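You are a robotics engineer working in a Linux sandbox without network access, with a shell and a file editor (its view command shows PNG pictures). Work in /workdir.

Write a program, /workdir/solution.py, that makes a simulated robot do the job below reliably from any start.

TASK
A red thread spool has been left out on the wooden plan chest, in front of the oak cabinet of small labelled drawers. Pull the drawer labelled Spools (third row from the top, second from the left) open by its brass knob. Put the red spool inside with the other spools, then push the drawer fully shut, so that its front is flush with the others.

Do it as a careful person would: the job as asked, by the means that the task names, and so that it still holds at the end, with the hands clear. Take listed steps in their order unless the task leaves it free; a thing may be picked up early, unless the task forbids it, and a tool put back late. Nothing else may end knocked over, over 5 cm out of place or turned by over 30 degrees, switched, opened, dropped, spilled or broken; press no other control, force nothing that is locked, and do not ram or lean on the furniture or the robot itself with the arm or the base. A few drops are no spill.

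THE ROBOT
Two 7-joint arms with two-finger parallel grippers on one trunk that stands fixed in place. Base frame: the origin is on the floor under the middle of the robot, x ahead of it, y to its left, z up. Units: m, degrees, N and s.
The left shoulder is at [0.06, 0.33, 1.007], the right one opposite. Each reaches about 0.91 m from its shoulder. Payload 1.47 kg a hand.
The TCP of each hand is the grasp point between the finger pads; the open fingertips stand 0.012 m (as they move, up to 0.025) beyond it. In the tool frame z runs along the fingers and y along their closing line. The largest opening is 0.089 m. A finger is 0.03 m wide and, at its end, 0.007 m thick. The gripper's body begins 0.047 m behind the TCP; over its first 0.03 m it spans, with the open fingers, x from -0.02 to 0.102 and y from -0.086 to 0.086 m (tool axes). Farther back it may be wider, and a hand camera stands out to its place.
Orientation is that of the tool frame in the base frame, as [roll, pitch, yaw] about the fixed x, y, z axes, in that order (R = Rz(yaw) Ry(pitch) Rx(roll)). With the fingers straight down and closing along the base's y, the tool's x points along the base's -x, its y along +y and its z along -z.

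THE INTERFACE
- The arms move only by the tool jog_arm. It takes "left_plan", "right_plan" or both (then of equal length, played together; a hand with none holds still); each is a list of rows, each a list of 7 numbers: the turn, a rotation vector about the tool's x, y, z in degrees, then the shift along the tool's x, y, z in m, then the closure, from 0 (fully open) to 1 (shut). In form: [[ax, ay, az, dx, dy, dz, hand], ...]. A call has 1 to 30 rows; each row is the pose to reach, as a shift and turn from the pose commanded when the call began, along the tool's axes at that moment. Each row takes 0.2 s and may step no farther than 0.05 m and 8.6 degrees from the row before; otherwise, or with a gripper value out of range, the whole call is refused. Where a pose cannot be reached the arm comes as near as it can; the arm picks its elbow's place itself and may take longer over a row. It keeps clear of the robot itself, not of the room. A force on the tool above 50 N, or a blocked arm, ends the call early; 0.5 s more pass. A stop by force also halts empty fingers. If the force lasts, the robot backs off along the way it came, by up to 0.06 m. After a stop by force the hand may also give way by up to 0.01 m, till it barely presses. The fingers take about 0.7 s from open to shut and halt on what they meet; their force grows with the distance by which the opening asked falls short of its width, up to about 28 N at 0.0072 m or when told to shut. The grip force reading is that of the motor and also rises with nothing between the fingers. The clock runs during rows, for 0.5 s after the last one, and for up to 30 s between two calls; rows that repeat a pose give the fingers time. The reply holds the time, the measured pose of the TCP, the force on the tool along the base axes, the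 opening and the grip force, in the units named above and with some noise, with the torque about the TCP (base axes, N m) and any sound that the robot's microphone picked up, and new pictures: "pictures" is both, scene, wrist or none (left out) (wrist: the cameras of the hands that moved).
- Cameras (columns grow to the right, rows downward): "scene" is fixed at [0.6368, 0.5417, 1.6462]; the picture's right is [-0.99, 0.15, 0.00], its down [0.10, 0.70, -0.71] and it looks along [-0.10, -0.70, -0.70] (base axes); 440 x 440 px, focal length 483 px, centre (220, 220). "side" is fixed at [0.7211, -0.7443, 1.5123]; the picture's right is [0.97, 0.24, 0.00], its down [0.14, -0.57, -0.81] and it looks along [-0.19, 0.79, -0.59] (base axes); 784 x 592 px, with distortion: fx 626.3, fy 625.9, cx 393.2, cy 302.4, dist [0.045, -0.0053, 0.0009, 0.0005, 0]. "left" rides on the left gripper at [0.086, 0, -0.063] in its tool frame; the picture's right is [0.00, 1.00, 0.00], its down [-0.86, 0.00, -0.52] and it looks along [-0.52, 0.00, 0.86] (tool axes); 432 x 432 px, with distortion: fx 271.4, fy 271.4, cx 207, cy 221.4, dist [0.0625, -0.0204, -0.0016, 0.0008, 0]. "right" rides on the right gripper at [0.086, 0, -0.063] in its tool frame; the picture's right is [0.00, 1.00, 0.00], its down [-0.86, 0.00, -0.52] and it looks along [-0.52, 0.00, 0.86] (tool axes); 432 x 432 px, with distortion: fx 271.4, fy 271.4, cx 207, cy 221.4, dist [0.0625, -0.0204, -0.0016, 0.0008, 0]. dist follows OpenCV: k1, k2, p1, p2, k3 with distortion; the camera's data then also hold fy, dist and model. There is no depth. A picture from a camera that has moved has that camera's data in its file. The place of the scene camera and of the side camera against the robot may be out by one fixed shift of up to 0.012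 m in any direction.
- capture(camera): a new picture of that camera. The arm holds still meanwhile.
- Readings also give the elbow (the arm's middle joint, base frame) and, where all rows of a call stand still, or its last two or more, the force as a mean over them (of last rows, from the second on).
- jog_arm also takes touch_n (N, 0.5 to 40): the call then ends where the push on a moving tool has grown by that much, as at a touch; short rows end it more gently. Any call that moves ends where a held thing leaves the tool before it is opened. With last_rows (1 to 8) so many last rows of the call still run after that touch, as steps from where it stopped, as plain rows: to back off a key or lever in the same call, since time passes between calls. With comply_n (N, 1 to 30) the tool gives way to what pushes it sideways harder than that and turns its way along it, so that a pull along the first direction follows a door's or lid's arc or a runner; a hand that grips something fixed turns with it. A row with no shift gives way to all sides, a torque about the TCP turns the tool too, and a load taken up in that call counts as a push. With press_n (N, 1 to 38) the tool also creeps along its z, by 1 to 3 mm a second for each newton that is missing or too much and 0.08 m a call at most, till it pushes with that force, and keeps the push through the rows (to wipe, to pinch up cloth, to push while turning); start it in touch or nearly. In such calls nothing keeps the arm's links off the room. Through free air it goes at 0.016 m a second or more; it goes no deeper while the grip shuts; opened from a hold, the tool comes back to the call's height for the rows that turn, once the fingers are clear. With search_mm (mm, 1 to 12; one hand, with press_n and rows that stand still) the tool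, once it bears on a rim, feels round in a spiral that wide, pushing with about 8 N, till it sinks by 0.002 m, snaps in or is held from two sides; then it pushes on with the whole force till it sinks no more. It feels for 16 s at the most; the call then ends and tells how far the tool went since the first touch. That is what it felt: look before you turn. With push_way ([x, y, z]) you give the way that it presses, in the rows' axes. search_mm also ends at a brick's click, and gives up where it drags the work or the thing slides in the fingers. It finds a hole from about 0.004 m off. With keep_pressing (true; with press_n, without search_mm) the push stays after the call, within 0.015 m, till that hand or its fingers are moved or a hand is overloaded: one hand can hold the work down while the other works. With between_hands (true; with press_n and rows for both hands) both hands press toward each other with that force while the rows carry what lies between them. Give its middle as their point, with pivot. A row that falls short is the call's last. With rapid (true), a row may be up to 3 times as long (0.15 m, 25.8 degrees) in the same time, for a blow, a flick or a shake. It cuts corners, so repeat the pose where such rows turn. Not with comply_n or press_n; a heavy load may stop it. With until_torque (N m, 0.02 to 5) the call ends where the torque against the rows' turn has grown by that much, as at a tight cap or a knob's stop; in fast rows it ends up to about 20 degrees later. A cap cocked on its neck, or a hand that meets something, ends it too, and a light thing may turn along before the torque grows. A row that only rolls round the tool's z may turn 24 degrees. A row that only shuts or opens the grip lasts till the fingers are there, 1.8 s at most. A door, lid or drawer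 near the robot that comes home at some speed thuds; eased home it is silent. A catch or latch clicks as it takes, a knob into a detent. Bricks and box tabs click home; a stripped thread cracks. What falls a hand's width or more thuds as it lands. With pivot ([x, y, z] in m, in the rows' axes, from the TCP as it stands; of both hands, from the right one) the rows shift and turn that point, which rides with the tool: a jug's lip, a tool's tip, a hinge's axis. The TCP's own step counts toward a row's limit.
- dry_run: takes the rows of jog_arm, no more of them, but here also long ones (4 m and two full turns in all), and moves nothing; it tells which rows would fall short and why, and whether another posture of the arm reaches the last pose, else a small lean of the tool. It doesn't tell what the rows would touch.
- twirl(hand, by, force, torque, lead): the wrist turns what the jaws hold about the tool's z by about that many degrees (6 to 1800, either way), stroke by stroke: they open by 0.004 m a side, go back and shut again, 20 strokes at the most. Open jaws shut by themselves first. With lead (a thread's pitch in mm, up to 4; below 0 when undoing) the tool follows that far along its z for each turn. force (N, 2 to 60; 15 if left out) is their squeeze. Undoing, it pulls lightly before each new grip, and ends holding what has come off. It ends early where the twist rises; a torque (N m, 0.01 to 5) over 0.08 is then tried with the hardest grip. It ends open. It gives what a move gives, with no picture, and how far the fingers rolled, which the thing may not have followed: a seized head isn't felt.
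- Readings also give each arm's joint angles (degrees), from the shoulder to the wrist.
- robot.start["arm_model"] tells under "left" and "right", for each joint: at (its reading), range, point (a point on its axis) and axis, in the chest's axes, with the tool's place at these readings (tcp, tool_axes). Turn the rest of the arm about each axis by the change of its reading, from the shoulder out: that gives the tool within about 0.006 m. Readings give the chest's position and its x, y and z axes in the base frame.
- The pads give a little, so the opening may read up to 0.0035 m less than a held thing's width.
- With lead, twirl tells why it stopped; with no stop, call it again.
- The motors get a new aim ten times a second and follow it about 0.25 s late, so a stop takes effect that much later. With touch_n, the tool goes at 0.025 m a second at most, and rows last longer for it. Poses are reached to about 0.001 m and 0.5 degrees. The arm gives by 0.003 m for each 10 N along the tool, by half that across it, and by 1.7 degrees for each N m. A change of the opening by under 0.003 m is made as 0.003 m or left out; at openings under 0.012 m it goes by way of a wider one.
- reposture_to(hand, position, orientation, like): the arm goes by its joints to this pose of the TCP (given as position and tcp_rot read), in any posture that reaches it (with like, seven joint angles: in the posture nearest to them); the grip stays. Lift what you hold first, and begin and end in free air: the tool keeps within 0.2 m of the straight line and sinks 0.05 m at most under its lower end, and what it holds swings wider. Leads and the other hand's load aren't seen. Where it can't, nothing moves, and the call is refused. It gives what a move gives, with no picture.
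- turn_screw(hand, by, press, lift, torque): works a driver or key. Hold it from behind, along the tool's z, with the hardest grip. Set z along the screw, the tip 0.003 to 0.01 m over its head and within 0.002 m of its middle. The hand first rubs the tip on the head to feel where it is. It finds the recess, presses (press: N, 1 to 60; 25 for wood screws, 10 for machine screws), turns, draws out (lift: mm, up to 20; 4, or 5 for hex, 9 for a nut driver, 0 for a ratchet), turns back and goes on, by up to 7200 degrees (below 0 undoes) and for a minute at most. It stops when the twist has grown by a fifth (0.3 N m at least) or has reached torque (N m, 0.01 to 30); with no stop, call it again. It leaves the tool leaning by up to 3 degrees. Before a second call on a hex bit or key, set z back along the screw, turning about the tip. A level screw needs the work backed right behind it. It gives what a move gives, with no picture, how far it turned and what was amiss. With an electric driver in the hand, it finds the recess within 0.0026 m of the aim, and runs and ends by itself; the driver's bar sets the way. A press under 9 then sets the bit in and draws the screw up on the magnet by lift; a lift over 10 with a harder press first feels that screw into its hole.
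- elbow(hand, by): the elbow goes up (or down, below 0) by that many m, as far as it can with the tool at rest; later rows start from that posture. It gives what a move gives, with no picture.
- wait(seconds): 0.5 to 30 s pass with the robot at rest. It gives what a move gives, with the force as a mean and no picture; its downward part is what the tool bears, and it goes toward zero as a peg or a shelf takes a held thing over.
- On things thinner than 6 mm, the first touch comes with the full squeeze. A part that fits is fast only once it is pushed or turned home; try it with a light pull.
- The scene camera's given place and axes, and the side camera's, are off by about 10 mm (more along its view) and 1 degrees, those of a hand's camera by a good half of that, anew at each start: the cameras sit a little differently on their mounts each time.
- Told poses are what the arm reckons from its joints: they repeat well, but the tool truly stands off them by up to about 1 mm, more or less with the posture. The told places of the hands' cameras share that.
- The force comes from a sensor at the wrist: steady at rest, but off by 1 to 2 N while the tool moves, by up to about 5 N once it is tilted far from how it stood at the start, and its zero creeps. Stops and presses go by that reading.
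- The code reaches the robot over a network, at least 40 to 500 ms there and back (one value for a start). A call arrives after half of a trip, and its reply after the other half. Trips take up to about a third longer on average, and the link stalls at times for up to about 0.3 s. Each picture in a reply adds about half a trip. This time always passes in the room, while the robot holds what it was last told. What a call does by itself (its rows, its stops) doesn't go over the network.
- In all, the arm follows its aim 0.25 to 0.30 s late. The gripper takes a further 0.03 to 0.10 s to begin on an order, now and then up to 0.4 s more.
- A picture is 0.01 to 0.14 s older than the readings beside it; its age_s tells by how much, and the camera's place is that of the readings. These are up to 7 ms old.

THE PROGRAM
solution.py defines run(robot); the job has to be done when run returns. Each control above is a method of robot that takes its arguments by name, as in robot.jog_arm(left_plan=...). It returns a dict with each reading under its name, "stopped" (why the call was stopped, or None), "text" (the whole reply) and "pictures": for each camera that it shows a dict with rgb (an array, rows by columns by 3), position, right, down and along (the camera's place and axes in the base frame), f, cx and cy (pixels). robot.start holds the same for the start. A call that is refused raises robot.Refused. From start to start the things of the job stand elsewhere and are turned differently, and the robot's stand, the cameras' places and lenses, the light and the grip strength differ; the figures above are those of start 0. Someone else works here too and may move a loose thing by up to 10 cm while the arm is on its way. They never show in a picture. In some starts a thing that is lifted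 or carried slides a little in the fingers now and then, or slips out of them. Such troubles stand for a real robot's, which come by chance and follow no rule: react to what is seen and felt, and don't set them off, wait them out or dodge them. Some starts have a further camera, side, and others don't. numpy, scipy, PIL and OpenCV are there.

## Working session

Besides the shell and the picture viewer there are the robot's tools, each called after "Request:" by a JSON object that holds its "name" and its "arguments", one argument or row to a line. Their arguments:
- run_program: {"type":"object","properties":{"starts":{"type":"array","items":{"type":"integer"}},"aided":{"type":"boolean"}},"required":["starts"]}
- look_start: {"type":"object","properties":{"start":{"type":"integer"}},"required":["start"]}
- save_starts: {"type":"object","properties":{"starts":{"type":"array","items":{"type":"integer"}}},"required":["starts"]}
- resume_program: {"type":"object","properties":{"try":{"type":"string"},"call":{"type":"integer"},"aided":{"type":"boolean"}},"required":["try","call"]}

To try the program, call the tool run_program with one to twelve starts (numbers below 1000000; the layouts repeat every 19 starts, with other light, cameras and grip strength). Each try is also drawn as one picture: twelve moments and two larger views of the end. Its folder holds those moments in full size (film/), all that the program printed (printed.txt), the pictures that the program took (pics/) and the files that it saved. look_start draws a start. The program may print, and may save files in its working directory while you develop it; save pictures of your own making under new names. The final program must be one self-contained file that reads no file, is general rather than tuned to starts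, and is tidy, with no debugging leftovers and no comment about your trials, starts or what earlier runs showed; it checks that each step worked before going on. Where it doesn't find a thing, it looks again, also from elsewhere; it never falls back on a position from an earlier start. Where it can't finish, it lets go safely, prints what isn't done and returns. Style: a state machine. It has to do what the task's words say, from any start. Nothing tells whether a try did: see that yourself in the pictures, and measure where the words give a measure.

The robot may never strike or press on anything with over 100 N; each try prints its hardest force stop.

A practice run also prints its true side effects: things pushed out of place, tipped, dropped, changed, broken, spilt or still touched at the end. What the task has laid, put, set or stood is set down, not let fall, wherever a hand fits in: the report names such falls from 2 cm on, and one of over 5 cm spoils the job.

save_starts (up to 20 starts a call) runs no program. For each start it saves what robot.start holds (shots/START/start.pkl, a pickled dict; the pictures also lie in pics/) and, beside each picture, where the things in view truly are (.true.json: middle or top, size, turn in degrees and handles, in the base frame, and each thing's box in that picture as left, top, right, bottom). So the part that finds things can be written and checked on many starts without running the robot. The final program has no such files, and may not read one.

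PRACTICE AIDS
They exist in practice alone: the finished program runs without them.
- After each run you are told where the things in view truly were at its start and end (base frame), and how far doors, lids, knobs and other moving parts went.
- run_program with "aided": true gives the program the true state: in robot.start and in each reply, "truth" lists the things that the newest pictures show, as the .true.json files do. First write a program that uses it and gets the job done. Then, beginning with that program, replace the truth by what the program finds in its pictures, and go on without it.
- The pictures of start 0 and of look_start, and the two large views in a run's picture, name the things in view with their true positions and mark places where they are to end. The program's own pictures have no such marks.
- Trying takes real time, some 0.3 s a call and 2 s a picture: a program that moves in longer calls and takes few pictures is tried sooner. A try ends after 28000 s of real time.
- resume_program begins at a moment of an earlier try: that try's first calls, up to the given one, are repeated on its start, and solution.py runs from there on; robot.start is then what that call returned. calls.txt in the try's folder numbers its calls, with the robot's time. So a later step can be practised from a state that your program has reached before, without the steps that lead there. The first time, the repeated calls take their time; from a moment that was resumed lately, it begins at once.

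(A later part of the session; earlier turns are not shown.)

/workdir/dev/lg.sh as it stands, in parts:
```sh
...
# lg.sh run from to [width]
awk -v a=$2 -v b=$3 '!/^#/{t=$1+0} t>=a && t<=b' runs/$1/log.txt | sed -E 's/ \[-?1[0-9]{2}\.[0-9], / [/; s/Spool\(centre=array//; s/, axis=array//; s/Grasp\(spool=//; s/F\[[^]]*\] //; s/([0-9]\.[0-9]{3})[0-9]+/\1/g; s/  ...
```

Request:
{"name": "run_program", "arguments": {
  "starts": [400,401,402,403,404,405,406,407,408,409,410,411]
}}

```text
start 400: the program ran to its end; ended at 203 s after 94 calls; force stops 0; side effects: none; picture: runs/015_start400/film.png
truly, at the start (base frame, m): spools drawer middle [0.983, 0.123, 0.897], slid to 0.0 (shut 0.0, open 0.21); thread spool middle [0.766, -0.2, 0.758], turned 0.0 degrees
truly, at the end (base frame, m): spools drawer middle [0.983, 0.123, 0.897], slid to -0.0 (shut 0.0, open 0.21); thread spool middle [0.973, 0.089, 0.893], turned -34.0 degrees; bunch of keys middle [0.706, 0.28, 0.743], turned 30.0 degrees; chalk drawer middle [0.983, 0.123, 1.012], slid to 0.0 (shut 0.0, open 0.21); slides drawer middle [0.983, 0.123, 1.127], slid to 0.0 (shut 0.0, open 0.21); bulbs drawer middle [0.983, -0.032, 1.012], slid to 0.0 (shut 0.0, open 0.21); stamps drawer middle [0.983, 0.277, 1.012], slid to 0.0 (shut 0.0, open 0.21); keys drawer middle [0.983, -0.032, 1.127], slid to 0.0 (shut 0.0, open 0.21); coins drawer middle [0.983, 0.277, 1.127], slid to 0.0 (shut 0.0, open 0.21); clips drawer middle [0.983, -0.032, 0.897], slid to 0.0 (shut 0.0, open 0.21); corks drawer middle [0.983, 0.277, 0.897], slid to 0.0 (shut 0.0, open 0.21); pebbles drawer middle [0.983, 0.123, 0.782], slid to 0.0 (shut 0.0, open 0.21)
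truly, parts that move: spools drawer slides from 0 (shut) to 210 (open) mm: 0 at the start, 0 to 207.4 on the way, -0 at the end; chalk drawer slides from 0 (shut) to 210 (open) mm: 0 at the start, 0 to 0 on the way, 0 at the end; clips drawer slides from 0 (shut) to 210 (open) mm: 0 at the start, 0 to 0 on the way, 0 at the end; bulbs drawer slides from 0 (shut) to 210 (open) mm: 0 at the start, 0 to 0 on the way, 0 at the end; corks drawer slides from 0 (shut) to 210 (open) mm: 0 at the start, 0 to 0 on the way, 0 at the end; stamps drawer slides from 0 (shut) to 210 (open) mm: 0 at the start, 0 to 0 on the way, 0 at the end; pebbles drawer slides from 0 (shut) to 210 (open) mm: 0 at the start, 0 to 0 on the way, 0 at the end; slides drawer slides from 0 (shut) to 210 (open) mm: 0 at the start, 0 to 0 on the way, 0 at the end
r took [-0.11  -0.32  -0.185] up az 10 lean 25 (0.004, 0.03)
l took [-0.149 -0.225 -0.185] up az -33 lean 30 (0.004, 0.03)
Done: the red spool is in the Spools drawer, and the drawer is shut.

start 401: the program ran to its end; ended at 174 s after 75 calls; force stops 0; side effects: none; picture: runs/015_start401/film.png
truly, at the start (base frame, m): spools drawer middle [0.933, 0.123, 0.897], slid to 0.0 (shut 0.0, open 0.21); thread spool middle [0.673, -0.2, 0.758], turned 0.0 degrees
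truly, at the end (base frame, m): spools drawer middle [0.933, 0.123, 0.897], slid to 0.0 (shut 0.0, open 0.21); thread spool middle [0.919, 0.088, 0.893], turned -45.0 degrees; bunch of keys middle [0.613, 0.28, 0.743], turned 30.0 degrees; chalk drawer middle [0.933, 0.123, 1.012], slid to 0.0 (shut 0.0, open 0.21); slides drawer middle [0.933, 0.123, 1.127], slid to 0.0 (shut 0.0, open 0.21); stamps drawer middle [0.933, 0.277, 1.012], slid to 0.0 (shut 0.0, open 0.21); bulbs drawer middle [0.933, -0.032, 1.012], slid to 0.0 (shut 0.0, open 0.21); coins drawer middle [0.933, 0.277, 1.127], slid to 0.0 (shut 0.0, open 0.21); keys drawer middle [0.933, -0.032, 1.127], slid to 0.0 (shut 0.0, open 0.21); corks drawer middle [0.933, 0.277, 0.897], slid to 0.0 (shut 0.0, open 0.21); clips drawer middle [0.933, -0.032, 0.897], slid to 0.0 (shut 0.0, open 0.21); pebbles drawer middle [0.933, 0.123, 0.782], slid to 0.0 (shut 0.0, open 0.21)
truly, parts that move: spools drawer slides from 0 (shut) to 210 (open) mm: 0 at the start, 0 to 206.6 on the way, 0 at the end; chalk drawer slides from 0 (shut) to 210 (open) mm: 0 at the start, 0 to 0 on the way, 0 at the end; corks drawer slides from 0 (shut) to 210 (open) mm: 0 at the start, 0 to 0 on the way, 0 at the end; stamps drawer slides from 0 (shut) to 210 (open) mm: 0 at the start, 0 to 0 on the way, 0 at the end; clips drawer slides from 0 (shut) to 210 (open) mm: 0 at the start, 0 to 0 on the way, 0 at the end; bulbs drawer slides from 0 (shut) to 210 (open) mm: 0 at the start, 0 to 0 on the way, 0 at the end; pebbles drawer slides from 0 (shut) to 210 (open) mm: 0 at the start, 0 to 0 on the way, 0 at the end; slides drawer slides from 0 (shut) to 210 (open) mm: 0 at the start, 0 to 0 on the way, 0 at the end
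l took [-0.151 -0.322 -0.185] up az -41 lean 30 (0.004, 0.03)
Done: the red spool is in the Spools drawer, and the drawer is shut.

start 402: the program ran to its end; ended at 171 s after 93 calls; force stops 0; side effects: none; picture: runs/015_start402/film.png
truly, at the start (base frame, m): spools drawer middle [0.933, 0.123, 0.897], slid to 0.0 (shut 0.0, open 0.21); thread spool middle [0.739, -0.2, 0.758], turned 0.0 degrees
truly, at the end (base frame, m): spools drawer middle [0.933, 0.123, 0.897], slid to 0.0 (shut 0.0, open 0.21); thread spool middle [0.919, 0.088, 0.893], turned -49.0 degrees; bunch of keys middle [0.679, 0.28, 0.743], turned 30.0 degrees; chalk drawer middle [0.933, 0.123, 1.012], slid to 0.0 (shut 0.0, open 0.21); slides drawer middle [0.933, 0.123, 1.127], slid to 0.0 (shut 0.0, open 0.21); bulbs drawer middle [0.933, -0.032, 1.012], slid to 0.0 (shut 0.0, open 0.21); stamps drawer middle [0.933, 0.277, 1.012], slid to 0.0 (shut 0.0, open 0.21); keys drawer middle [0.933, -0.032, 1.127], slid to 0.0 (shut 0.0, open 0.21); coins drawer middle [0.933, 0.277, 1.127], slid to 0.0 (shut 0.0, open 0.21); clips drawer middle [0.933, -0.032, 0.897], slid to 0.0 (shut 0.0, open 0.21); corks drawer middle [0.933, 0.277, 0.897], slid to 0.0 (shut 0.0, open 0.21); pebbles drawer middle [0.933, 0.123, 0.782], slid to 0.0 (shut 0.0, open 0.21)
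truly, parts that move: spools drawer slides from 0 (shut) to 210 (open) mm: 0 at the start, 0 to 205.5 on the way, 0 at the end; chalk drawer slides from 0 (shut) to 210 (open) mm: 0 at the start, 0 to 0 on the way, 0 at the end; clips drawer slides from 0 (shut) to 210 (open) mm: 0 at the start, 0 to 0 on the way, 0 at the end; bulbs drawer slides from 0 (shut) to 210 (open) mm: 0 at the start, 0 to 0 on the way, 0 at the end; corks drawer slides from 0 (shut) to 210 (open) mm: 0 at the start, 0 to 0 on the way, 0 at the end; stamps drawer slides from 0 (shut) to 210 (open) mm: 0 at the start, 0 to 0 on the way, 0 at the end; pebbles drawer slides from 0 (shut) to 210 (open) mm: 0 at the start, 0 to 0 on the way, 0 at the end; slides drawer slides from 0 (shut) to 210 (open) mm: 0 at the start, 0 to 0 on the way, 0 at the end
r took [-0.085 -0.325 -0.185] up az 10 lean 35 (0.004, 0.03)
l took [-0.149 -0.223 -0.185] up az -25 lean 30 (0.004, 0.03)
Done: the red spool is in the Spools drawer, and the drawer is shut.

start 403: the program ran to its end; ended at 180 s after 92 calls; force stops 0; side effects: none; picture: runs/015_start403/film.png
truly, at the start (base frame, m): spools drawer middle [0.983, 0.123, 0.897], slid to 0.0 (shut 0.0, open 0.21); thread spool middle [0.785, -0.2, 0.758], turned 0.0 degrees
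truly, at the end (base frame, m): spools drawer middle [0.983, 0.123, 0.897], slid to -0.0 (shut 0.0, open 0.21); thread spool middle [0.971, 0.086, 0.893], turned -38.0 degrees; bunch of keys middle [0.725, 0.28, 0.743], turned 30.0 degrees; chalk drawer middle [0.983, 0.123, 1.012], slid to 0.0 (shut 0.0, open 0.21); slides drawer middle [0.983, 0.123, 1.127], slid to 0.0 (shut 0.0, open 0.21); stamps drawer middle [0.983, 0.277, 1.012], slid to 0.0 (shut 0.0, open 0.21); bulbs drawer middle [0.983, -0.032, 1.012], slid to 0.0 (shut 0.0, open 0.21); coins drawer middle [0.983, 0.277, 1.127], slid to 0.0 (shut 0.0, open 0.21); keys drawer middle [0.983, -0.032, 1.127], slid to 0.0 (shut 0.0, open 0.21); corks drawer middle [0.983, 0.277, 0.897], slid to 0.0 (shut 0.0, open 0.21); clips drawer middle [0.983, -0.032, 0.897], slid to 0.0 (shut 0.0, open 0.21); pebbles drawer middle [0.983, 0.123, 0.782], slid to 0.0 (shut 0.0, open 0.21)
truly, parts that move: spools drawer slides from 0 (shut) to 210 (open) mm: 0 at the start, 0 to 207.1 on the way, -0 at the end; chalk drawer slides from 0 (shut) to 210 (open) mm: 0 at the start, 0 to 0 on the way, 0 at the end; clips drawer slides from 0 (shut) to 210 (open) mm: 0 at the start, 0 to 0 on the way, 0 at the end; bulbs drawer slides from 0 (shut) to 210 (open) mm: 0 at the start, 0 to 0 on the way, 0 at the end; corks drawer slides from 0 (shut) to 210 (open) mm: 0 at the start, 0 to 0 on the way, 0 at the end; stamps drawer slides from 0 (shut) to 210 (open) mm: 0 at the start, 0 to 0 on the way, 0 at the end; pebbles drawer slides from 0 (shut) to 210 (open) mm: 0 at the start, 0 to 0 on the way, 0 at the end; slides drawer slides from 0 (shut) to 210 (open) mm: 0 at the start, 0 to 0 on the way, 0 at the end
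r took [-0.09  -0.323 -0.185] up az 10 lean 35 (0.004, 0.03)
l took [-0.15  -0.224 -0.185] up az -33 lean 30 (0.004, 0.03)
Done: the red spool is in the Spools drawer, and the drawer is shut.

start 404: the program ran to its end; ended at 178 s after 95 calls; force stops 0; side effects: none; picture: runs/015_start404/film.png
truly, at the start (base frame, m): spools drawer middle [0.933, 0.073, 0.897], slid to 0.0 (shut 0.0, open 0.21); thread spool middle [0.715, -0.25, 0.758], turned 0.0 degrees
truly, at the end (base frame, m): spools drawer middle [0.933, 0.073, 0.897], slid to -0.0 (shut 0.0, open 0.21); thread spool middle [0.921, 0.04, 0.893], turned -57.0 degrees; bunch of keys middle [0.655, 0.23, 0.743], turned 30.0 degrees; chalk drawer middle [0.933, 0.073, 1.012], slid to 0.0 (shut 0.0, open 0.21); slides drawer middle [0.933, 0.073, 1.127], slid to 0.0 (shut 0.0, open 0.21); bulbs drawer middle [0.933, -0.082, 1.012], slid to 0.0 (shut 0.0, open 0.21); stamps drawer middle [0.933, 0.228, 1.012], slid to 0.0 (shut 0.0, open 0.21); keys drawer middle [0.933, -0.082, 1.127], slid to 0.0 (shut 0.0, open 0.21); coins drawer middle [0.933, 0.228, 1.127], slid to 0.0 (shut 0.0, open 0.21); clips drawer middle [0.933, -0.082, 0.897], slid to 0.0 (shut 0.0, open 0.21); corks drawer middle [0.933, 0.228, 0.897], slid to 0.0 (shut 0.0, open 0.21); pebbles drawer middle [0.933, 0.073, 0.782], slid to 0.0 (shut 0.0, open 0.21)
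truly, parts that move: spools drawer slides from 0 (shut) to 210 (open) mm: 0 at the start, 0 to 207.5 on the way, -0 at the end; chalk drawer slides from 0 (shut) to 210 (open) mm: 0 at the start, 0 to 0 on the way, 0 at the end; clips drawer slides from 0 (shut) to 210 (open) mm: 0 at the start, 0 to 0 on the way, 0 at the end; corks drawer slides from 0 (shut) to 210 (open) mm: 0 at the start, 0 to 0 on the way, 0 at the end; bulbs drawer slides from 0 (shut) to 210 (open) mm: 0 at the start, 0 to 0 on the way, 0 at the end; stamps drawer slides from 0 (shut) to 210 (open) mm: 0 at the start, 0 to 0 on the way, 0 at the end; pebbles drawer slides from 0 (shut) to 210 (open) mm: 0 at the start, 0 to 0 on the way, 0 at the end; slides drawer slides from 0 (shut) to 210 (open) mm: 0 at the start, 0 to 0 on the way, 0 at the end
r took [-0.107 -0.324 -0.185] up az 7 lean 25 (0.004, 0.03)
l took [-0.15  -0.224 -0.185] up az -18 lean 30 (0.004, 0.03)
Done: the red spool is in the Spools drawer, and the drawer is shut.

start 405: the program ran to its end; ended at 370 s after 205 calls; force stops 0; side effects: none; picture: runs/015_start405/film.png
truly, at the start (base frame, m): spools drawer middle [0.983, 0.123, 0.897], slid to 0.0 (shut 0.0, open 0.21); thread spool middle [0.727, -0.2, 0.758], turned 0.0 degrees
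truly, at the end (base frame, m): spools drawer middle [0.983, 0.123, 0.897], slid to -0.0 (shut 0.0, open 0.21); thread spool middle [0.973, 0.089, 0.888], turned 10.0 degrees; bunch of keys middle [0.667, 0.28, 0.743], turned 30.0 degrees; chalk drawer middle [0.983, 0.123, 1.012], slid to 0.0 (shut 0.0, open 0.21); slides drawer middle [0.983, 0.123, 1.127], slid to 0.0 (shut 0.0, open 0.21); stamps drawer middle [0.983, 0.277, 1.012], slid to 0.0 (shut 0.0, open 0.21); bulbs drawer middle [0.983, -0.032, 1.012], slid to 0.0 (shut 0.0, open 0.21); coins drawer middle [0.983, 0.277, 1.127], slid to 0.0 (shut 0.0, open 0.21); keys drawer middle [0.983, -0.032, 1.127], slid to 0.0 (shut 0.0, open 0.21); corks drawer middle [0.983, 0.277, 0.897], slid to 0.0 (shut 0.0, open 0.21); clips drawer middle [0.983, -0.032, 0.897], slid to 0.0 (shut 0.0, open 0.21); pebbles drawer middle [0.983, 0.123, 0.782], slid to 0.0 (shut 0.0, open 0.21)
truly, parts that move: spools drawer slides from 0 (shut) to 210 (open) mm: 0 at the start, 0 to 206.2 on the way, -0 at the end; chalk drawer slides from 0 (shut) to 210 (open) mm: 0 at the start, 0 to 0 on the way, 0 at the end; corks drawer slides from 0 (shut) to 210 (open) mm: 0 at the start, 0 to 0 on the way, 0 at the end; stamps drawer slides from 0 (shut) to 210 (open) mm: 0 at the start, 0 to 0 on the way, 0 at the end; clips drawer slides from 0 (shut) to 210 (open) mm: 0 at the start, 0 to 0 on the way, 0 at the end; bulbs drawer slides from 0 (shut) to 210 (open) mm: 0 at the start, 0 to 0 on the way, 0 at the end; pebbles drawer slides from 0 (shut) to 210 (open) mm: 0 at the start, 0 to 0 on the way, 0 at the end; slides drawer slides from 0 (shut) to 210 (open) mm: 0 at the start, 0 to 0 on the way, 0 at the end
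r took [-0.148 -0.32  -0.185] up az 11 lean 25 (0.004, 0.03)
l took [-0.15  -0.225 -0.185] up az -33 lean 30 (0.004, 0.03)
carry: the left hand was stopped: stopped in row 8 (left hand): the held thing left the tool; the commanded pose is now the measured one
take: the right hand does not reach its aim
No hand can take the spool where it is.
r took [-0.057 -0.07  -0.189] LYING az 24 lean 55 (0.004, 0.03)
l took [-0.148 -0.225 -0.189] LYING az -6 lean 30 (0.004, 0.03)
Done: the red spool is in the Spools drawer, and the drawer is shut.

start 406: the program ran to its end; ended at 182 s after 100 calls; force stops 0; side effects: none; picture: runs/015_start406/film.png
truly, at the start (base frame, m): spools drawer middle [0.933, 0.123, 0.897], slid to 0.0 (shut 0.0, open 0.21); thread spool middle [0.7, -0.2, 0.758], turned 0.0 degrees
truly, at the end (base frame, m): spools drawer middle [0.933, 0.123, 0.897], slid to -0.0 (shut 0.0, open 0.21); thread spool middle [0.92, 0.089, 0.893], turned -56.0 degrees; bunch of keys middle [0.64, 0.28, 0.743], turned 30.0 degrees; chalk drawer middle [0.933, 0.123, 1.012], slid to 0.0 (shut 0.0, open 0.21); slides drawer middle [0.933, 0.123, 1.127], slid to 0.0 (shut 0.0, open 0.21); bulbs drawer middle [0.933, -0.032, 1.012], slid to 0.0 (shut 0.0, open 0.21); stamps drawer middle [0.933, 0.277, 1.012], slid to 0.0 (shut 0.0, open 0.21); keys drawer middle [0.933, -0.032, 1.127], slid to 0.0 (shut 0.0, open 0.21); coins drawer middle [0.933, 0.277, 1.127], slid to 0.0 (shut 0.0, open 0.21); clips drawer middle [0.933, -0.032, 0.897], slid to 0.0 (shut 0.0, open 0.21); corks drawer middle [0.933, 0.277, 0.897], slid to 0.0 (shut 0.0, open 0.21); pebbles drawer middle [0.933, 0.123, 0.782], slid to 0.0 (shut 0.0, open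 0.21)
truly, parts that move: spools drawer slides from 0 (shut) to 210 (open) mm: 0 at the start, 0 to 206 on the way, -0 at the end; chalk drawer slides from 0 (shut) to 210 (open) mm: 0 at the start, 0 to 0 on the way, 0 at the end; corks drawer slides from 0 (shut) to 210 (open) mm: 0 at the start, 0 to 0 on the way, 0 at the end; stamps drawer slides from 0 (shut) to 210 (open) mm: 0 at the start, 0 to 0 on the way, 0 at the end; clips drawer slides from 0 (shut) to 210 (open) mm: 0 at the start, 0 to 0 on the way, 0 at the end; bulbs drawer slides from 0 (shut) to 210 (open) mm: 0 at the start, 0 to 0 on the way, 0 at the end; pebbles drawer slides from 0 (shut) to 210 (open) mm: 0 at the start, 0 to 0 on the way, 0 at the end; slides drawer slides from 0 (shut) to 210 (open) mm: 0 at the start, 0 to 0 on the way, 0 at the end
l took [-0.124 -0.322 -0.185] up az -40 lean 35 (0.004, 0.03)
l took [-0.149 -0.225 -0.185] up az -25 lean 30 (0.004, 0.03)
Done: the red spool is in the Spools drawer, and the drawer is shut.

start 407: the program ran to its end; ended at 212 s after 96 calls; force stops 0; side effects: none; picture: runs/015_start407/film.png
truly, at the start (base frame, m): spools drawer middle [0.933, 0.073, 0.897], slid to 0.0 (shut 0.0, open 0.21); thread spool middle [0.661, -0.25, 0.758], turned 0.0 degrees
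truly, at the end (base frame, m): spools drawer middle [0.933, 0.073, 0.897], slid to -0.0 (shut 0.0, open 0.21); thread spool middle [0.921, 0.041, 0.893], turned -56.0 degrees; bunch of keys middle [0.601, 0.23, 0.743], turned 30.0 degrees; chalk drawer middle [0.933, 0.073, 1.012], slid to 0.0 (shut 0.0, open 0.21); slides drawer middle [0.933, 0.073, 1.127], slid to 0.0 (shut 0.0, open 0.21); stamps drawer middle [0.933, 0.228, 1.012], slid to 0.0 (shut 0.0, open 0.21); bulbs drawer middle [0.933, -0.082, 1.012], slid to 0.0 (shut 0.0, open 0.21); coins drawer middle [0.933, 0.228, 1.127], slid to 0.0 (shut 0.0, open 0.21); keys drawer middle [0.933, -0.082, 1.127], slid to 0.0 (shut 0.0, open 0.21); corks drawer middle [0.933, 0.228, 0.897], slid to 0.0 (shut 0.0, open 0.21); clips drawer middle [0.933, -0.082, 0.897], slid to 0.0 (shut 0.0, open 0.21); pebbles drawer middle [0.933, 0.073, 0.782], slid to 0.0 (shut 0.0, open 0.21)
truly, parts that move: spools drawer slides from 0 (shut) to 210 (open) mm: 0 at the start, 0 to 206.9 on the way, -0 at the end; chalk drawer slides from 0 (shut) to 210 (open) mm: 0 at the start, 0 to 0 on the way, 0 at the end; corks drawer slides from 0 (shut) to 210 (open) mm: 0 at the start, 0 to 0 on the way, 0 at the end; stamps drawer slides from 0 (shut) to 210 (open) mm: 0 at the start, 0 to 0 on the way, 0 at the end; clips drawer slides from 0 (shut) to 210 (open) mm: 0 at the start, 0 to 0 on the way, 0 at the end; pebbles drawer slides from 0 (shut) to 210 (open) mm: 0 at the start, 0 to 0 on the way, 0 at the end; bulbs drawer slides from 0 (shut) to 210 (open) mm: 0 at the start, 0 to 0 on the way, 0 at the end; slides drawer slides from 0 (shut) to 210 (open) mm: 0 at the start, 0 to 0 on the way, 0 at the end
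r took [-0.16  -0.322 -0.185] up az 8 lean 25 (0.004, 0.03)
l took [-0.15  -0.225 -0.185] up az -18 lean 30 (0.004, 0.03)
Done: the red spool is in the Spools drawer, and the drawer is shut.

start 408: the program ran to its end; ended at 211 s after 114 calls; force stops 0; side effects: none; picture: runs/015_start408/film.png
truly, at the start (base frame, m): spools drawer middle [0.983, 0.173, 0.897], slid to 0.0 (shut 0.0, open 0.21); thread spool middle [0.781, -0.15, 0.758], turned 0.0 degrees
truly, at the end (base frame, m): spools drawer middle [0.983, 0.173, 0.897], slid to -0.0 (shut 0.0, open 0.21); thread spool middle [0.972, 0.137, 0.893], turned -80.0 degrees; bunch of keys middle [0.721, 0.33, 0.743], turned 30.0 degrees; chalk drawer middle [0.983, 0.173, 1.012], slid to 0.0 (shut 0.0, open 0.21); slides drawer middle [0.983, 0.173, 1.127], slid to 0.0 (shut 0.0, open 0.21); stamps drawer middle [0.983, 0.327, 1.012], slid to 0.0 (shut 0.0, open 0.21); bulbs drawer middle [0.983, 0.018, 1.012], slid to 0.0 (shut 0.0, open 0.21); coins drawer middle [0.983, 0.327, 1.127], slid to 0.0 (shut 0.0, open 0.21); keys drawer middle [0.983, 0.018, 1.127], slid to 0.0 (shut 0.0, open 0.21); corks drawer middle [0.983, 0.327, 0.897], slid to 0.0 (shut 0.0, open 0.21); clips drawer middle [0.983, 0.018, 0.897], slid to 0.0 (shut 0.0, open 0.21); pebbles drawer middle [0.983, 0.173, 0.782], slid to 0.0 (shut 0.0, open 0.21)
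truly, parts that move: spools drawer slides from 0 (shut) to 210 (open) mm: 0 at the start, 0 to 205.7 on the way, -0 at the end; chalk drawer slides from 0 (shut) to 210 (open) mm: 0 at the start, 0 to 0 on the way, 0 at the end; corks drawer slides from 0 (shut) to 210 (open) mm: 0 at the start, 0 to 0 on the way, 0 at the end; stamps drawer slides from 0 (shut) to 210 (open) mm: 0 at the start, 0 to 0 on the way, 0 at the end; clips drawer slides from 0 (shut) to 210 (open) mm: 0 at the start, 0 to 0 on the way, 0 at the end; bulbs drawer slides from 0 (shut) to 210 (open) mm: 0 at the start, 0 to 0 on the way, 0 at the end; pebbles drawer slides from 0 (shut) to 210 (open) mm: 0 at the start, 0 to 0 on the way, 0 at the end; slides drawer slides from 0 (shut) to 210 (open) mm: 0 at the start, 0 to 0 on the way, 0 at the end
r took [-0.093 -0.322 -0.185] up az 14 lean 30 (0.004, 0.03)
l took [-0.151 -0.224 -0.185] up az -30 lean 30 (0.004, 0.03)
carry: the left hand was stopped: stopped in row 17 (left hand): the held thing left the tool; the commanded pose is now the measured one
l took [-0.124 -0.163 -0.185] up az 5 lean 30 (0.004, 0.03)
Done: the red spool is in the Spools drawer, and the drawer is shut.

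start 409: the program ran to its end; ended at 197 s after 105 calls; force stops 0; side effects: none; picture: runs/015_start409/film.png
truly, at the start (base frame, m): spools drawer middle [0.933, 0.073, 0.897], slid to 0.0 (shut 0.0, open 0.21); thread spool middle [0.74, -0.25, 0.758], turned 0.0 degrees
truly, at the end (base frame, m): spools drawer middle [0.933, 0.073, 0.897], slid to -0.0 (shut 0.0, open 0.21); thread spool middle [0.918, 0.039, 0.893], turned -50.0 degrees; bunch of keys middle [0.68, 0.23, 0.743], turned 30.0 degrees; chalk drawer middle [0.933, 0.073, 1.012], slid to 0.0 (shut 0.0, open 0.21); slides drawer middle [0.933, 0.073, 1.127], slid to 0.0 (shut 0.0, open 0.21); bulbs drawer middle [0.933, -0.082, 1.012], slid to 0.0 (shut 0.0, open 0.21); stamps drawer middle [0.933, 0.228, 1.012], slid to 0.0 (shut 0.0, open 0.21); keys drawer middle [0.933, -0.082, 1.127], slid to 0.0 (shut 0.0, open 0.21); coins drawer middle [0.933, 0.228, 1.127], slid to 0.0 (shut 0.0, open 0.21); clips drawer middle [0.933, -0.082, 0.897], slid to 0.0 (shut 0.0, open 0.21); corks drawer middle [0.933, 0.228, 0.897], slid to 0.0 (shut 0.0, open 0.21); pebbles drawer middle [0.933, 0.073, 0.782], slid to 0.0 (shut 0.0, open 0.21)
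truly, parts that move: spools drawer slides from 0 (shut) to 210 (open) mm: 0 at the start, 0 to 206.7 on the way, -0 at the end; chalk drawer slides from 0 (shut) to 210 (open) mm: 0 at the start, 0 to 0 on the way, 0 at the end; corks drawer slides from 0 (shut) to 210 (open) mm: 0 at the start, 0 to 0 on the way, 0 at the end; stamps drawer slides from 0 (shut) to 210 (open) mm: 0 at the start, 0 to 0 on the way, 0 at the end; clips drawer slides from 0 (shut) to 210 (open) mm: 0 at the start, 0 to 0 on the way, 0 at the end; bulbs drawer slides from 0 (shut) to 210 (open) mm: 0 at the start, 0 to 0 on the way, 0 at the end; pebbles drawer slides from 0 (shut) to 210 (open) mm: 0 at the start, 0 to 0 on the way, 0 at the end; slides drawer slides from 0 (shut) to 210 (open) mm: 0 at the start, 0 to 0 on the way, 0 at the end
r took [-0.108 -0.406 -0.185] up az 0 lean 25 (0.004, 0.03)
l took [-0.152 -0.226 -0.185] up az -28 lean 30 (0.004, 0.03)
Done: the red spool is in the Spools drawer, and the drawer is shut.

start 410: the program ran to its end; ended at 162 s after 75 calls; force stops 0; side effects: none; picture: runs/015_start410/film.png
truly, at the start (base frame, m): spools drawer middle [0.933, 0.173, 0.897], slid to 0.0 (shut 0.0, open 0.21); thread spool middle [0.691, -0.15, 0.758], turned 0.0 degrees
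truly, at the end (base frame, m): spools drawer middle [0.933, 0.173, 0.897], slid to -0.0 (shut 0.0, open 0.21); thread spool middle [0.92, 0.139, 0.893], turned -48.0 degrees; bunch of keys middle [0.631, 0.33, 0.743], turned 30.0 degrees; chalk drawer middle [0.933, 0.173, 1.012], slid to 0.0 (shut 0.0, open 0.21); slides drawer middle [0.933, 0.173, 1.127], slid to 0.0 (shut 0.0, open 0.21); stamps drawer middle [0.933, 0.327, 1.012], slid to 0.0 (shut 0.0, open 0.21); bulbs drawer middle [0.933, 0.018, 1.012], slid to 0.0 (shut 0.0, open 0.21); coins drawer middle [0.933, 0.327, 1.127], slid to 0.0 (shut 0.0, open 0.21); keys drawer middle [0.933, 0.018, 1.127], slid to 0.0 (shut 0.0, open 0.21); corks drawer middle [0.933, 0.327, 0.897], slid to 0.0 (shut 0.0, open 0.21); clips drawer middle [0.933, 0.018, 0.897], slid to 0.0 (shut 0.0, open 0.21); pebbles drawer middle [0.933, 0.173, 0.782], slid to 0.0 (shut 0.0, open 0.21); bag with stamps middle [0.63, -0.42, 0.74], its own corners [[0.559, -0.489, 0.74], [0.708, -0.481, 0.74], [0.701, -0.351, 0.74], [0.552, -0.359, 0.74]], 100% lying open
truly, parts that move: spools drawer slides from 0 (shut) to 210 (open) mm: 0 at the start, 0 to 207.5 on the way, -0 at the end; chalk drawer slides from 0 (shut) to 210 (open) mm: 0 at the start, 0 to 0 on the way, 0 at the end; clips drawer slides from 0 (shut) to 210 (open) mm: 0 at the start, 0 to 0 on the way, 0 at the end; bulbs drawer slides from 0 (shut) to 210 (open) mm: 0 at the start, 0 to 0 on the way, 0 at the end; corks drawer slides from 0 (shut) to 210 (open) mm: 0 at the start, 0 to 0 on the way, 0 at the end; stamps drawer slides from 0 (shut) to 210 (open) mm: 0 at the start, 0 to 0 on the way, 0 at the end; pebbles drawer slides from 0 (shut) to 210 (open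) mm: 0 at the start, 0 to 0 on the way, 0 at the end; slides drawer slides from 0 (shut) to 210 (open) mm: 0 at the start, 0 to 0 on the way, 0 at the end
l took [-0.132 -0.322 -0.185] up az -38 lean 30 (0.004, 0.03)
Done: the red spool is in the Spools drawer, and the drawer is shut.

start 411: the program ran to its end; ended at 187 s after 95 calls; force stops 0; side effects: none; picture: runs/015_start411/film.png
truly, at the start (base frame, m): spools drawer middle [0.933, 0.073, 0.897], slid to 0.0 (shut 0.0, open 0.21); thread spool middle [0.734, -0.25, 0.758], turned 0.0 degrees
truly, at the end (base frame, m): spools drawer middle [0.933, 0.073, 0.897], slid to -0.0 (shut 0.0, open 0.21); thread spool middle [0.919, 0.036, 0.893], turned -53.0 degrees; bunch of keys middle [0.674, 0.23, 0.743], turned 30.0 degrees; chalk drawer middle [0.933, 0.073, 1.012], slid to 0.0 (shut 0.0, open 0.21); slides drawer middle [0.933, 0.073, 1.127], slid to 0.0 (shut 0.0, open 0.21); bulbs drawer middle [0.933, -0.082, 1.012], slid to 0.0 (shut 0.0, open 0.21); stamps drawer middle [0.933, 0.228, 1.012], slid to 0.0 (shut 0.0, open 0.21); keys drawer middle [0.933, -0.082, 1.127], slid to 0.0 (shut 0.0, open 0.21); coins drawer middle [0.933, 0.228, 1.127], slid to 0.0 (shut 0.0, open 0.21); clips drawer middle [0.933, -0.082, 0.897], slid to 0.0 (shut 0.0, open 0.21); corks drawer middle [0.933, 0.228, 0.897], slid to 0.0 (shut 0.0, open 0.21); pebbles drawer middle [0.933, 0.073, 0.782], slid to 0.0 (shut 0.0, open 0.21)
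truly, parts that move: spools drawer slides from 0 (shut) to 210 (open) mm: 0 at the start, 0 to 205.8 on the way, -0 at the end; chalk drawer slides from 0 (shut) to 210 (open) mm: 0 at the start, 0 to 0 on the way, 0 at the end; corks drawer slides from 0 (shut) to 210 (open) mm: 0 at the start, 0 to 0 on the way, 0 at the end; stamps drawer slides from 0 (shut) to 210 (open) mm: 0 at the start, 0 to 0 on the way, 0 at the end; clips drawer slides from 0 (shut) to 210 (open) mm: 0 at the start, 0 to 0 on the way, 0 at the end; bulbs drawer slides from 0 (shut) to 210 (open) mm: 0 at the start, 0 to 0 on the way, 0 at the end; pebbles drawer slides from 0 (shut) to 210 (open) mm: 0 at the start, 0 to 0 on the way, 0 at the end; slides drawer slides from 0 (shut) to 210 (open) mm: 0 at the start, 0 to 0 on the way, 0 at the end
r took [-0.088 -0.324 -0.185] up az 7 lean 35 (0.004, 0.03)
l took [-0.15  -0.223 -0.185] up az -18 lean 30 (0.004, 0.03)
Done: the red spool is in the Spools drawer, and the drawer is shut.
```

```bash
cd /workdir; cp dev/final.py solution.py; grep -n "left the tool" runs/015_start405/log.txt | cut -c1-60; n=$(grep -n "left the tool" runs/015_start405/log.txt | head -1 | cut -d: -f1); sed -n "$((n-5)),$((n+60))p" runs/015_start405/log.txt | sed -E 's/Spool\(centre=array//; s/, axis=array//; s/Grasp\(spool=//; s/ +/ /g' | cut -c1-170
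```

```text
84:115.0 jog left [-0.117  -0.0581  0.0517] [179.7, -30.2, -
105.8 grip left [-0.1559 -0.2212 -0.1664] [-180.0, -30.1, -33.2] F[0.2, -0.2, 0.1] g0.0269 q[ 17 64 24 66 -39 26 21] ez1.09 
# carry
106.9 jog left [-0.1557 -0.2221 -0.1515] [-180.0, -30.1, -33.2] F[0.2, -0.5, -0.5] g0.0269 q[ 17 62 25 66 -38 27 20] ez1.10 
108.1 jog left [-0.157 -0.2054 -0.1516] [-179.9, -29.6, -32.0] F[0.2, -0.2, -0.4] g0.0269 q[ 16 60 24 70 -38 26 22] ez1.11 
112.5 jog left [-0.1269 -0.1446 0.0511] [-180.0, -30.1, -32.0] F[0.1, -0.3, -0.4] g0.0269 q[ 6 46 35 64 -29 47 8] ez1.18 
115.0 jog left [-0.117 -0.0581 0.0517] [179.7, -30.2, -53.1] F[0.3, -0.5, -0.1] g0.0 q[-12 48 48 67 -21 51 -27] ez1.18 stopped in row 8 (left hand): the held thing left t
# recover
116.6 jog left [-0.1307 -0.0405 0.0902] [179.8, -30.2, -53.1] F[0.1, -0.7, -0.3] g0.0 q[-16 43 50 69 -18 54 -28] ez1.20 
118.0 jog left [-0.183 0.0316 0.1384] [179.8, -30.2, -53.0] F[0.0, -0.7, 0.0] g0.0 q[-35 29 59 85 -8 54 -35] ez1.25 
119.3 jog left [-0.2122 0.0704 0.1381] [179.8, -30.2, -53.1] F[0.0, -0.7, -0.1] g0.0 q[-50 23 67 94 -2 53 -41] ez1.27 
# check_drawer
121.1 grip left [-0.2121 0.0705 0.1381] [179.8, -30.1, -53.0] F[-0.1, -0.4, 0.1] g0.0889 q[-50 23 67 94 -2 53 -41] ez1.27 
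123.2 jog left [-0.1705 -0.0012 0.0857] [179.8, -35.0, -20.3] F[0.2, -0.3, -0.1] g0.0889 q[-19 21 42 100 -23 30 12] ez1.27 
# tops 8 []
# red 0.0635025
124.4 jog left [-0.1598 -0.0301 0.0848] [179.8, -35.0, -24.7] F[0.0, -0.2, -0.1] g0.0889 q[-16 26 42 94 -24 32 9] ez1.25 
# tops 7 []
# red 0.034590397
126.3 jog left [-0.1399 0.0109 0.085 ] [-179.9, -35.0, -45.3] F[-0.1, -0.2, 0.3] g0.0889 q[-29 36 55 87 -16 40 -24] ez1.23 
# tops 8 []
# red 0.02806606
# search_table
128.6 jog left [-0.3322 0.0227 0.1001] [-180.0, -36.8, -20.7] F[0.2, -0.5, -0.1] g0.0889 q[-42 -29 58 132 49 33 -34] ez1.28 
# seen None 0
131.4 jog left [-0.4757 0.2579 0.1751] [-180.0, -25.3, 0.1] F[0.0, 0.0, -0.2] g0.0889 q[-46 -51 21 137 30 70 -34] ez1.23 
133.0 grip right [-0.4755 -0.5025 0.1741] [180.0, -25.1, -0.1] F[0.2, 0.0, 0.0] g0.0889 q[ -4 -46 -4 139 0 62 -8] ez1.25 
135.0 jog right [-0.3539 -0.3498 0.1001] [-179.8, -36.9, 12.3] F[0.2, 0.1, -0.2] g0.0889 q[ 6 -24 7 144 6 24 -4] ez1.29 
# seen ([-0.0567, -0.0653, -0.189 ])([0.9135, 0.4067, 0. ])) 0.9507994055747986
# choose_grasp
# pick_up ([-0.0567, -0.0653, -0.189 ])([0.6691, 0.7431, 0. ])), azimuth=48.0, lean=62, width=0.028, fit=Fit(depth=-0.007, play=0.03))
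140.0 repo right [-0.2086 -0.2329 0.1001] [179.1, -80.3, 48.8] F[1.8, 1.6, 0.9] g0.0889 q[ 23 33 -28 109 -56 -66 43] ez1.23 
140.9 jog right [-0.2076 -0.2343 0.1001] [-178.3, -79.8, 46.4] F[1.8, 1.5, 1.1] g0.0889 q[ 23 33 -28 108 -58 -66 44] ez1.23 
142.3 grip right [-0.2076 -0.2343 0.1001] [-178.3, -79.8, 46.4] F[1.7, 1.7, 1.0] g0.0581 q[ 23 33 -28 108 -58 -66 44] ez1.23 
144.5 jog right [-0.1743 -0.1966 -0.1282] [179.9, -62.1, 48.0] F[1.4, 1.5, 0.1] g0.0581 q[ 23 59 -24 93 -55 -56 42] ez1.12 
# seen ([-0.0573, -0.0686, -0.189 ])([0.9135, 0.4067, 0. ])) 0.9560128450393677
147.2 jog right [-0.1027 -0.1193 -0.153 ] [179.8, -61.6, 48.3] F[1.3, 1.4, 0.2] g0.0581 q[ 17 79 -16 46 -76 -39 71] ez1.01 
# seen ([-0.0574, -0.0687, -0.189 ])([0.891, 0.454, 0. ])) 0.8387346267700195
# take
149.5 jog right [-0.1027 -0.1193 -0.1526] [179.9, -62.1, 48.2] F[1.4, 1.4, 0.2] g0.0581 q[ 17 79 -16 47 -74 -39 69] ez1.01 
151.5 jog right [-0.098 -0.1112 -0.1584] [179.8, -62.2, 48.1] F[1.5, 1.3, 0.1] g0.0581 q[ 16 86 -16 32 -83 -37 82] ez0.98 SHORT
152.7 jog right [-0.0964 -0.1107 -0.16 ] [179.8, -62.2, 47.6] F[1.5, 1.4, 0.3] g0.0581 q[ 14 84 -8 37 -86 -34 76] ez0.99 SHORT
# recover
154.2 jog right [-0.1245 -0.1397 -0.1396] [179.8, -62.2, 47.5] F[1.6, 1.6, 0.2] g0.0581 q[ 11 66 -1 73 -67 -36 43] ez1.08 
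155.8 jog right [-0.1962 -0.2206 -0.113 ] [179.6, -62.3, 48.0] F[1.3, 1.5, 0.1] g0.0581 q[ 9 50 -7 104 -58 -50 29] ez1.16 
158.0 jog right [-0.2304 -0.2561 0.1001] [179.8, -79.9, 47.5] F[1.4, 1.6, 1.0] g0.0581 q[ 5 26 -8 117 -61 -61 35] ez1.25 
# search_table
159.6 grip right [-0.2305 -0.2561 0.1 ] [179.8, -79.9, 47.4] F[1.6, 1.6, 0.6] g0.0889 q[ 5 26 -8 117 -61 -61 35] ez1.25 
162.3 repo right [-0.2625 -0.1723 0.1602] [-179.9, -36.7, 27.0] F[0.5, 0.5, -0.2] g0.0889 q[ 21 2 6 108 0 33 0] ez1.30 
163.4 jog right [-0.2623 -0.1735 0.0998] [179.8, -37.5, 27.1] F[0.4, 0.6, -0.1] g0.0889 q[ 21 4 6 116 -1 22 1] ez1.29 
# seen ([-0.0579, -0.0674, -0.189 ])([0.9135, 0.4067, 0. ])) 0.91106778383255
# choose_grasp
# shut_drawer
# face_drawer
169.5 jog right [-0.4767 -0.501 0.176 ] [179.9, -24.8, -0.3] F[0.0, 0.0, 0.0] g0.0889 q[ 6 -47 -11 138 -8 64 -1] ez1.24 
172.2 jog left [-0.3203 -0.001 0.149 ] [179.7, -29.7, -14.9] F[0.3, -0.1, -0.4] g0.0889 q[-54 -30 65 117 37 50 -17] ez1.27 
175.2 repo left [-0.3572 -0. 0.1001] [-179.1, -80.1, -1.2] F[0.2, -0.3, 0.1] g0.0889 q[ 44 8 5 146 56 -65 -22] ez1.29 
176.2 jog left [-0.3569 -0.0002 0.1 ] [178.8, -79.7, 1.5] F[0.4, -0.2, 0.2] g0.0889 q[ 44 8 6 146 57 -64 -22] ez1.29 
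177.2 jog left [-0.3562 -0.0001 0.1003] [-179.0, -80.1, -1.2] F[0.1, -0.1, 0.2] g0.0889 q[ 44 8 5 146 56 -65 -22] ez1.29 
# opening 0.2065373383001362
179.1 grip left [-0.3562 -0.0001 0.1002] [-179.0, -80.1, -1.2] F[0.4, -0.1, 0.3] g0.0 q[ 44 8 5 146 56 -65 -22] ez1.29 
180.9 jog left [-0.282 0.0003 -0.0384] [179.7, -80.1, 0.5] F[0.4, -0.1, 0.1] g0.0 q[ 39 39 -1 133 39 -74 -4] ez1.20 
191.4 jog left [-0.0606 -0.0001 -0.0384] [179.8, -80.2, 0.0] F[-5.9, 0.8, 1.0] g0.0 q[ 31 62 -10 83 35 -45 -12] ez1.10 
194.8 jog left [-0.0529 0.0001 -0.0394] [180.0, -80.1, 0.1] F[-3.0, 0.5, 0.7] g0.0 q[ 31 63 -10 80 36 -43 -13] ez1.09 stopped in row 14 (left hand): the force on the tool
196.4 jog left [-0.0976 -0.001 -0.0374] [-178.7, -79.7, -1.6] F[0.1, -0.1, 0.4] g0.0 q[ 32 56 -8 94 33 -50 -11] ez1.13 
# shut_drawer
# face_drawer
```

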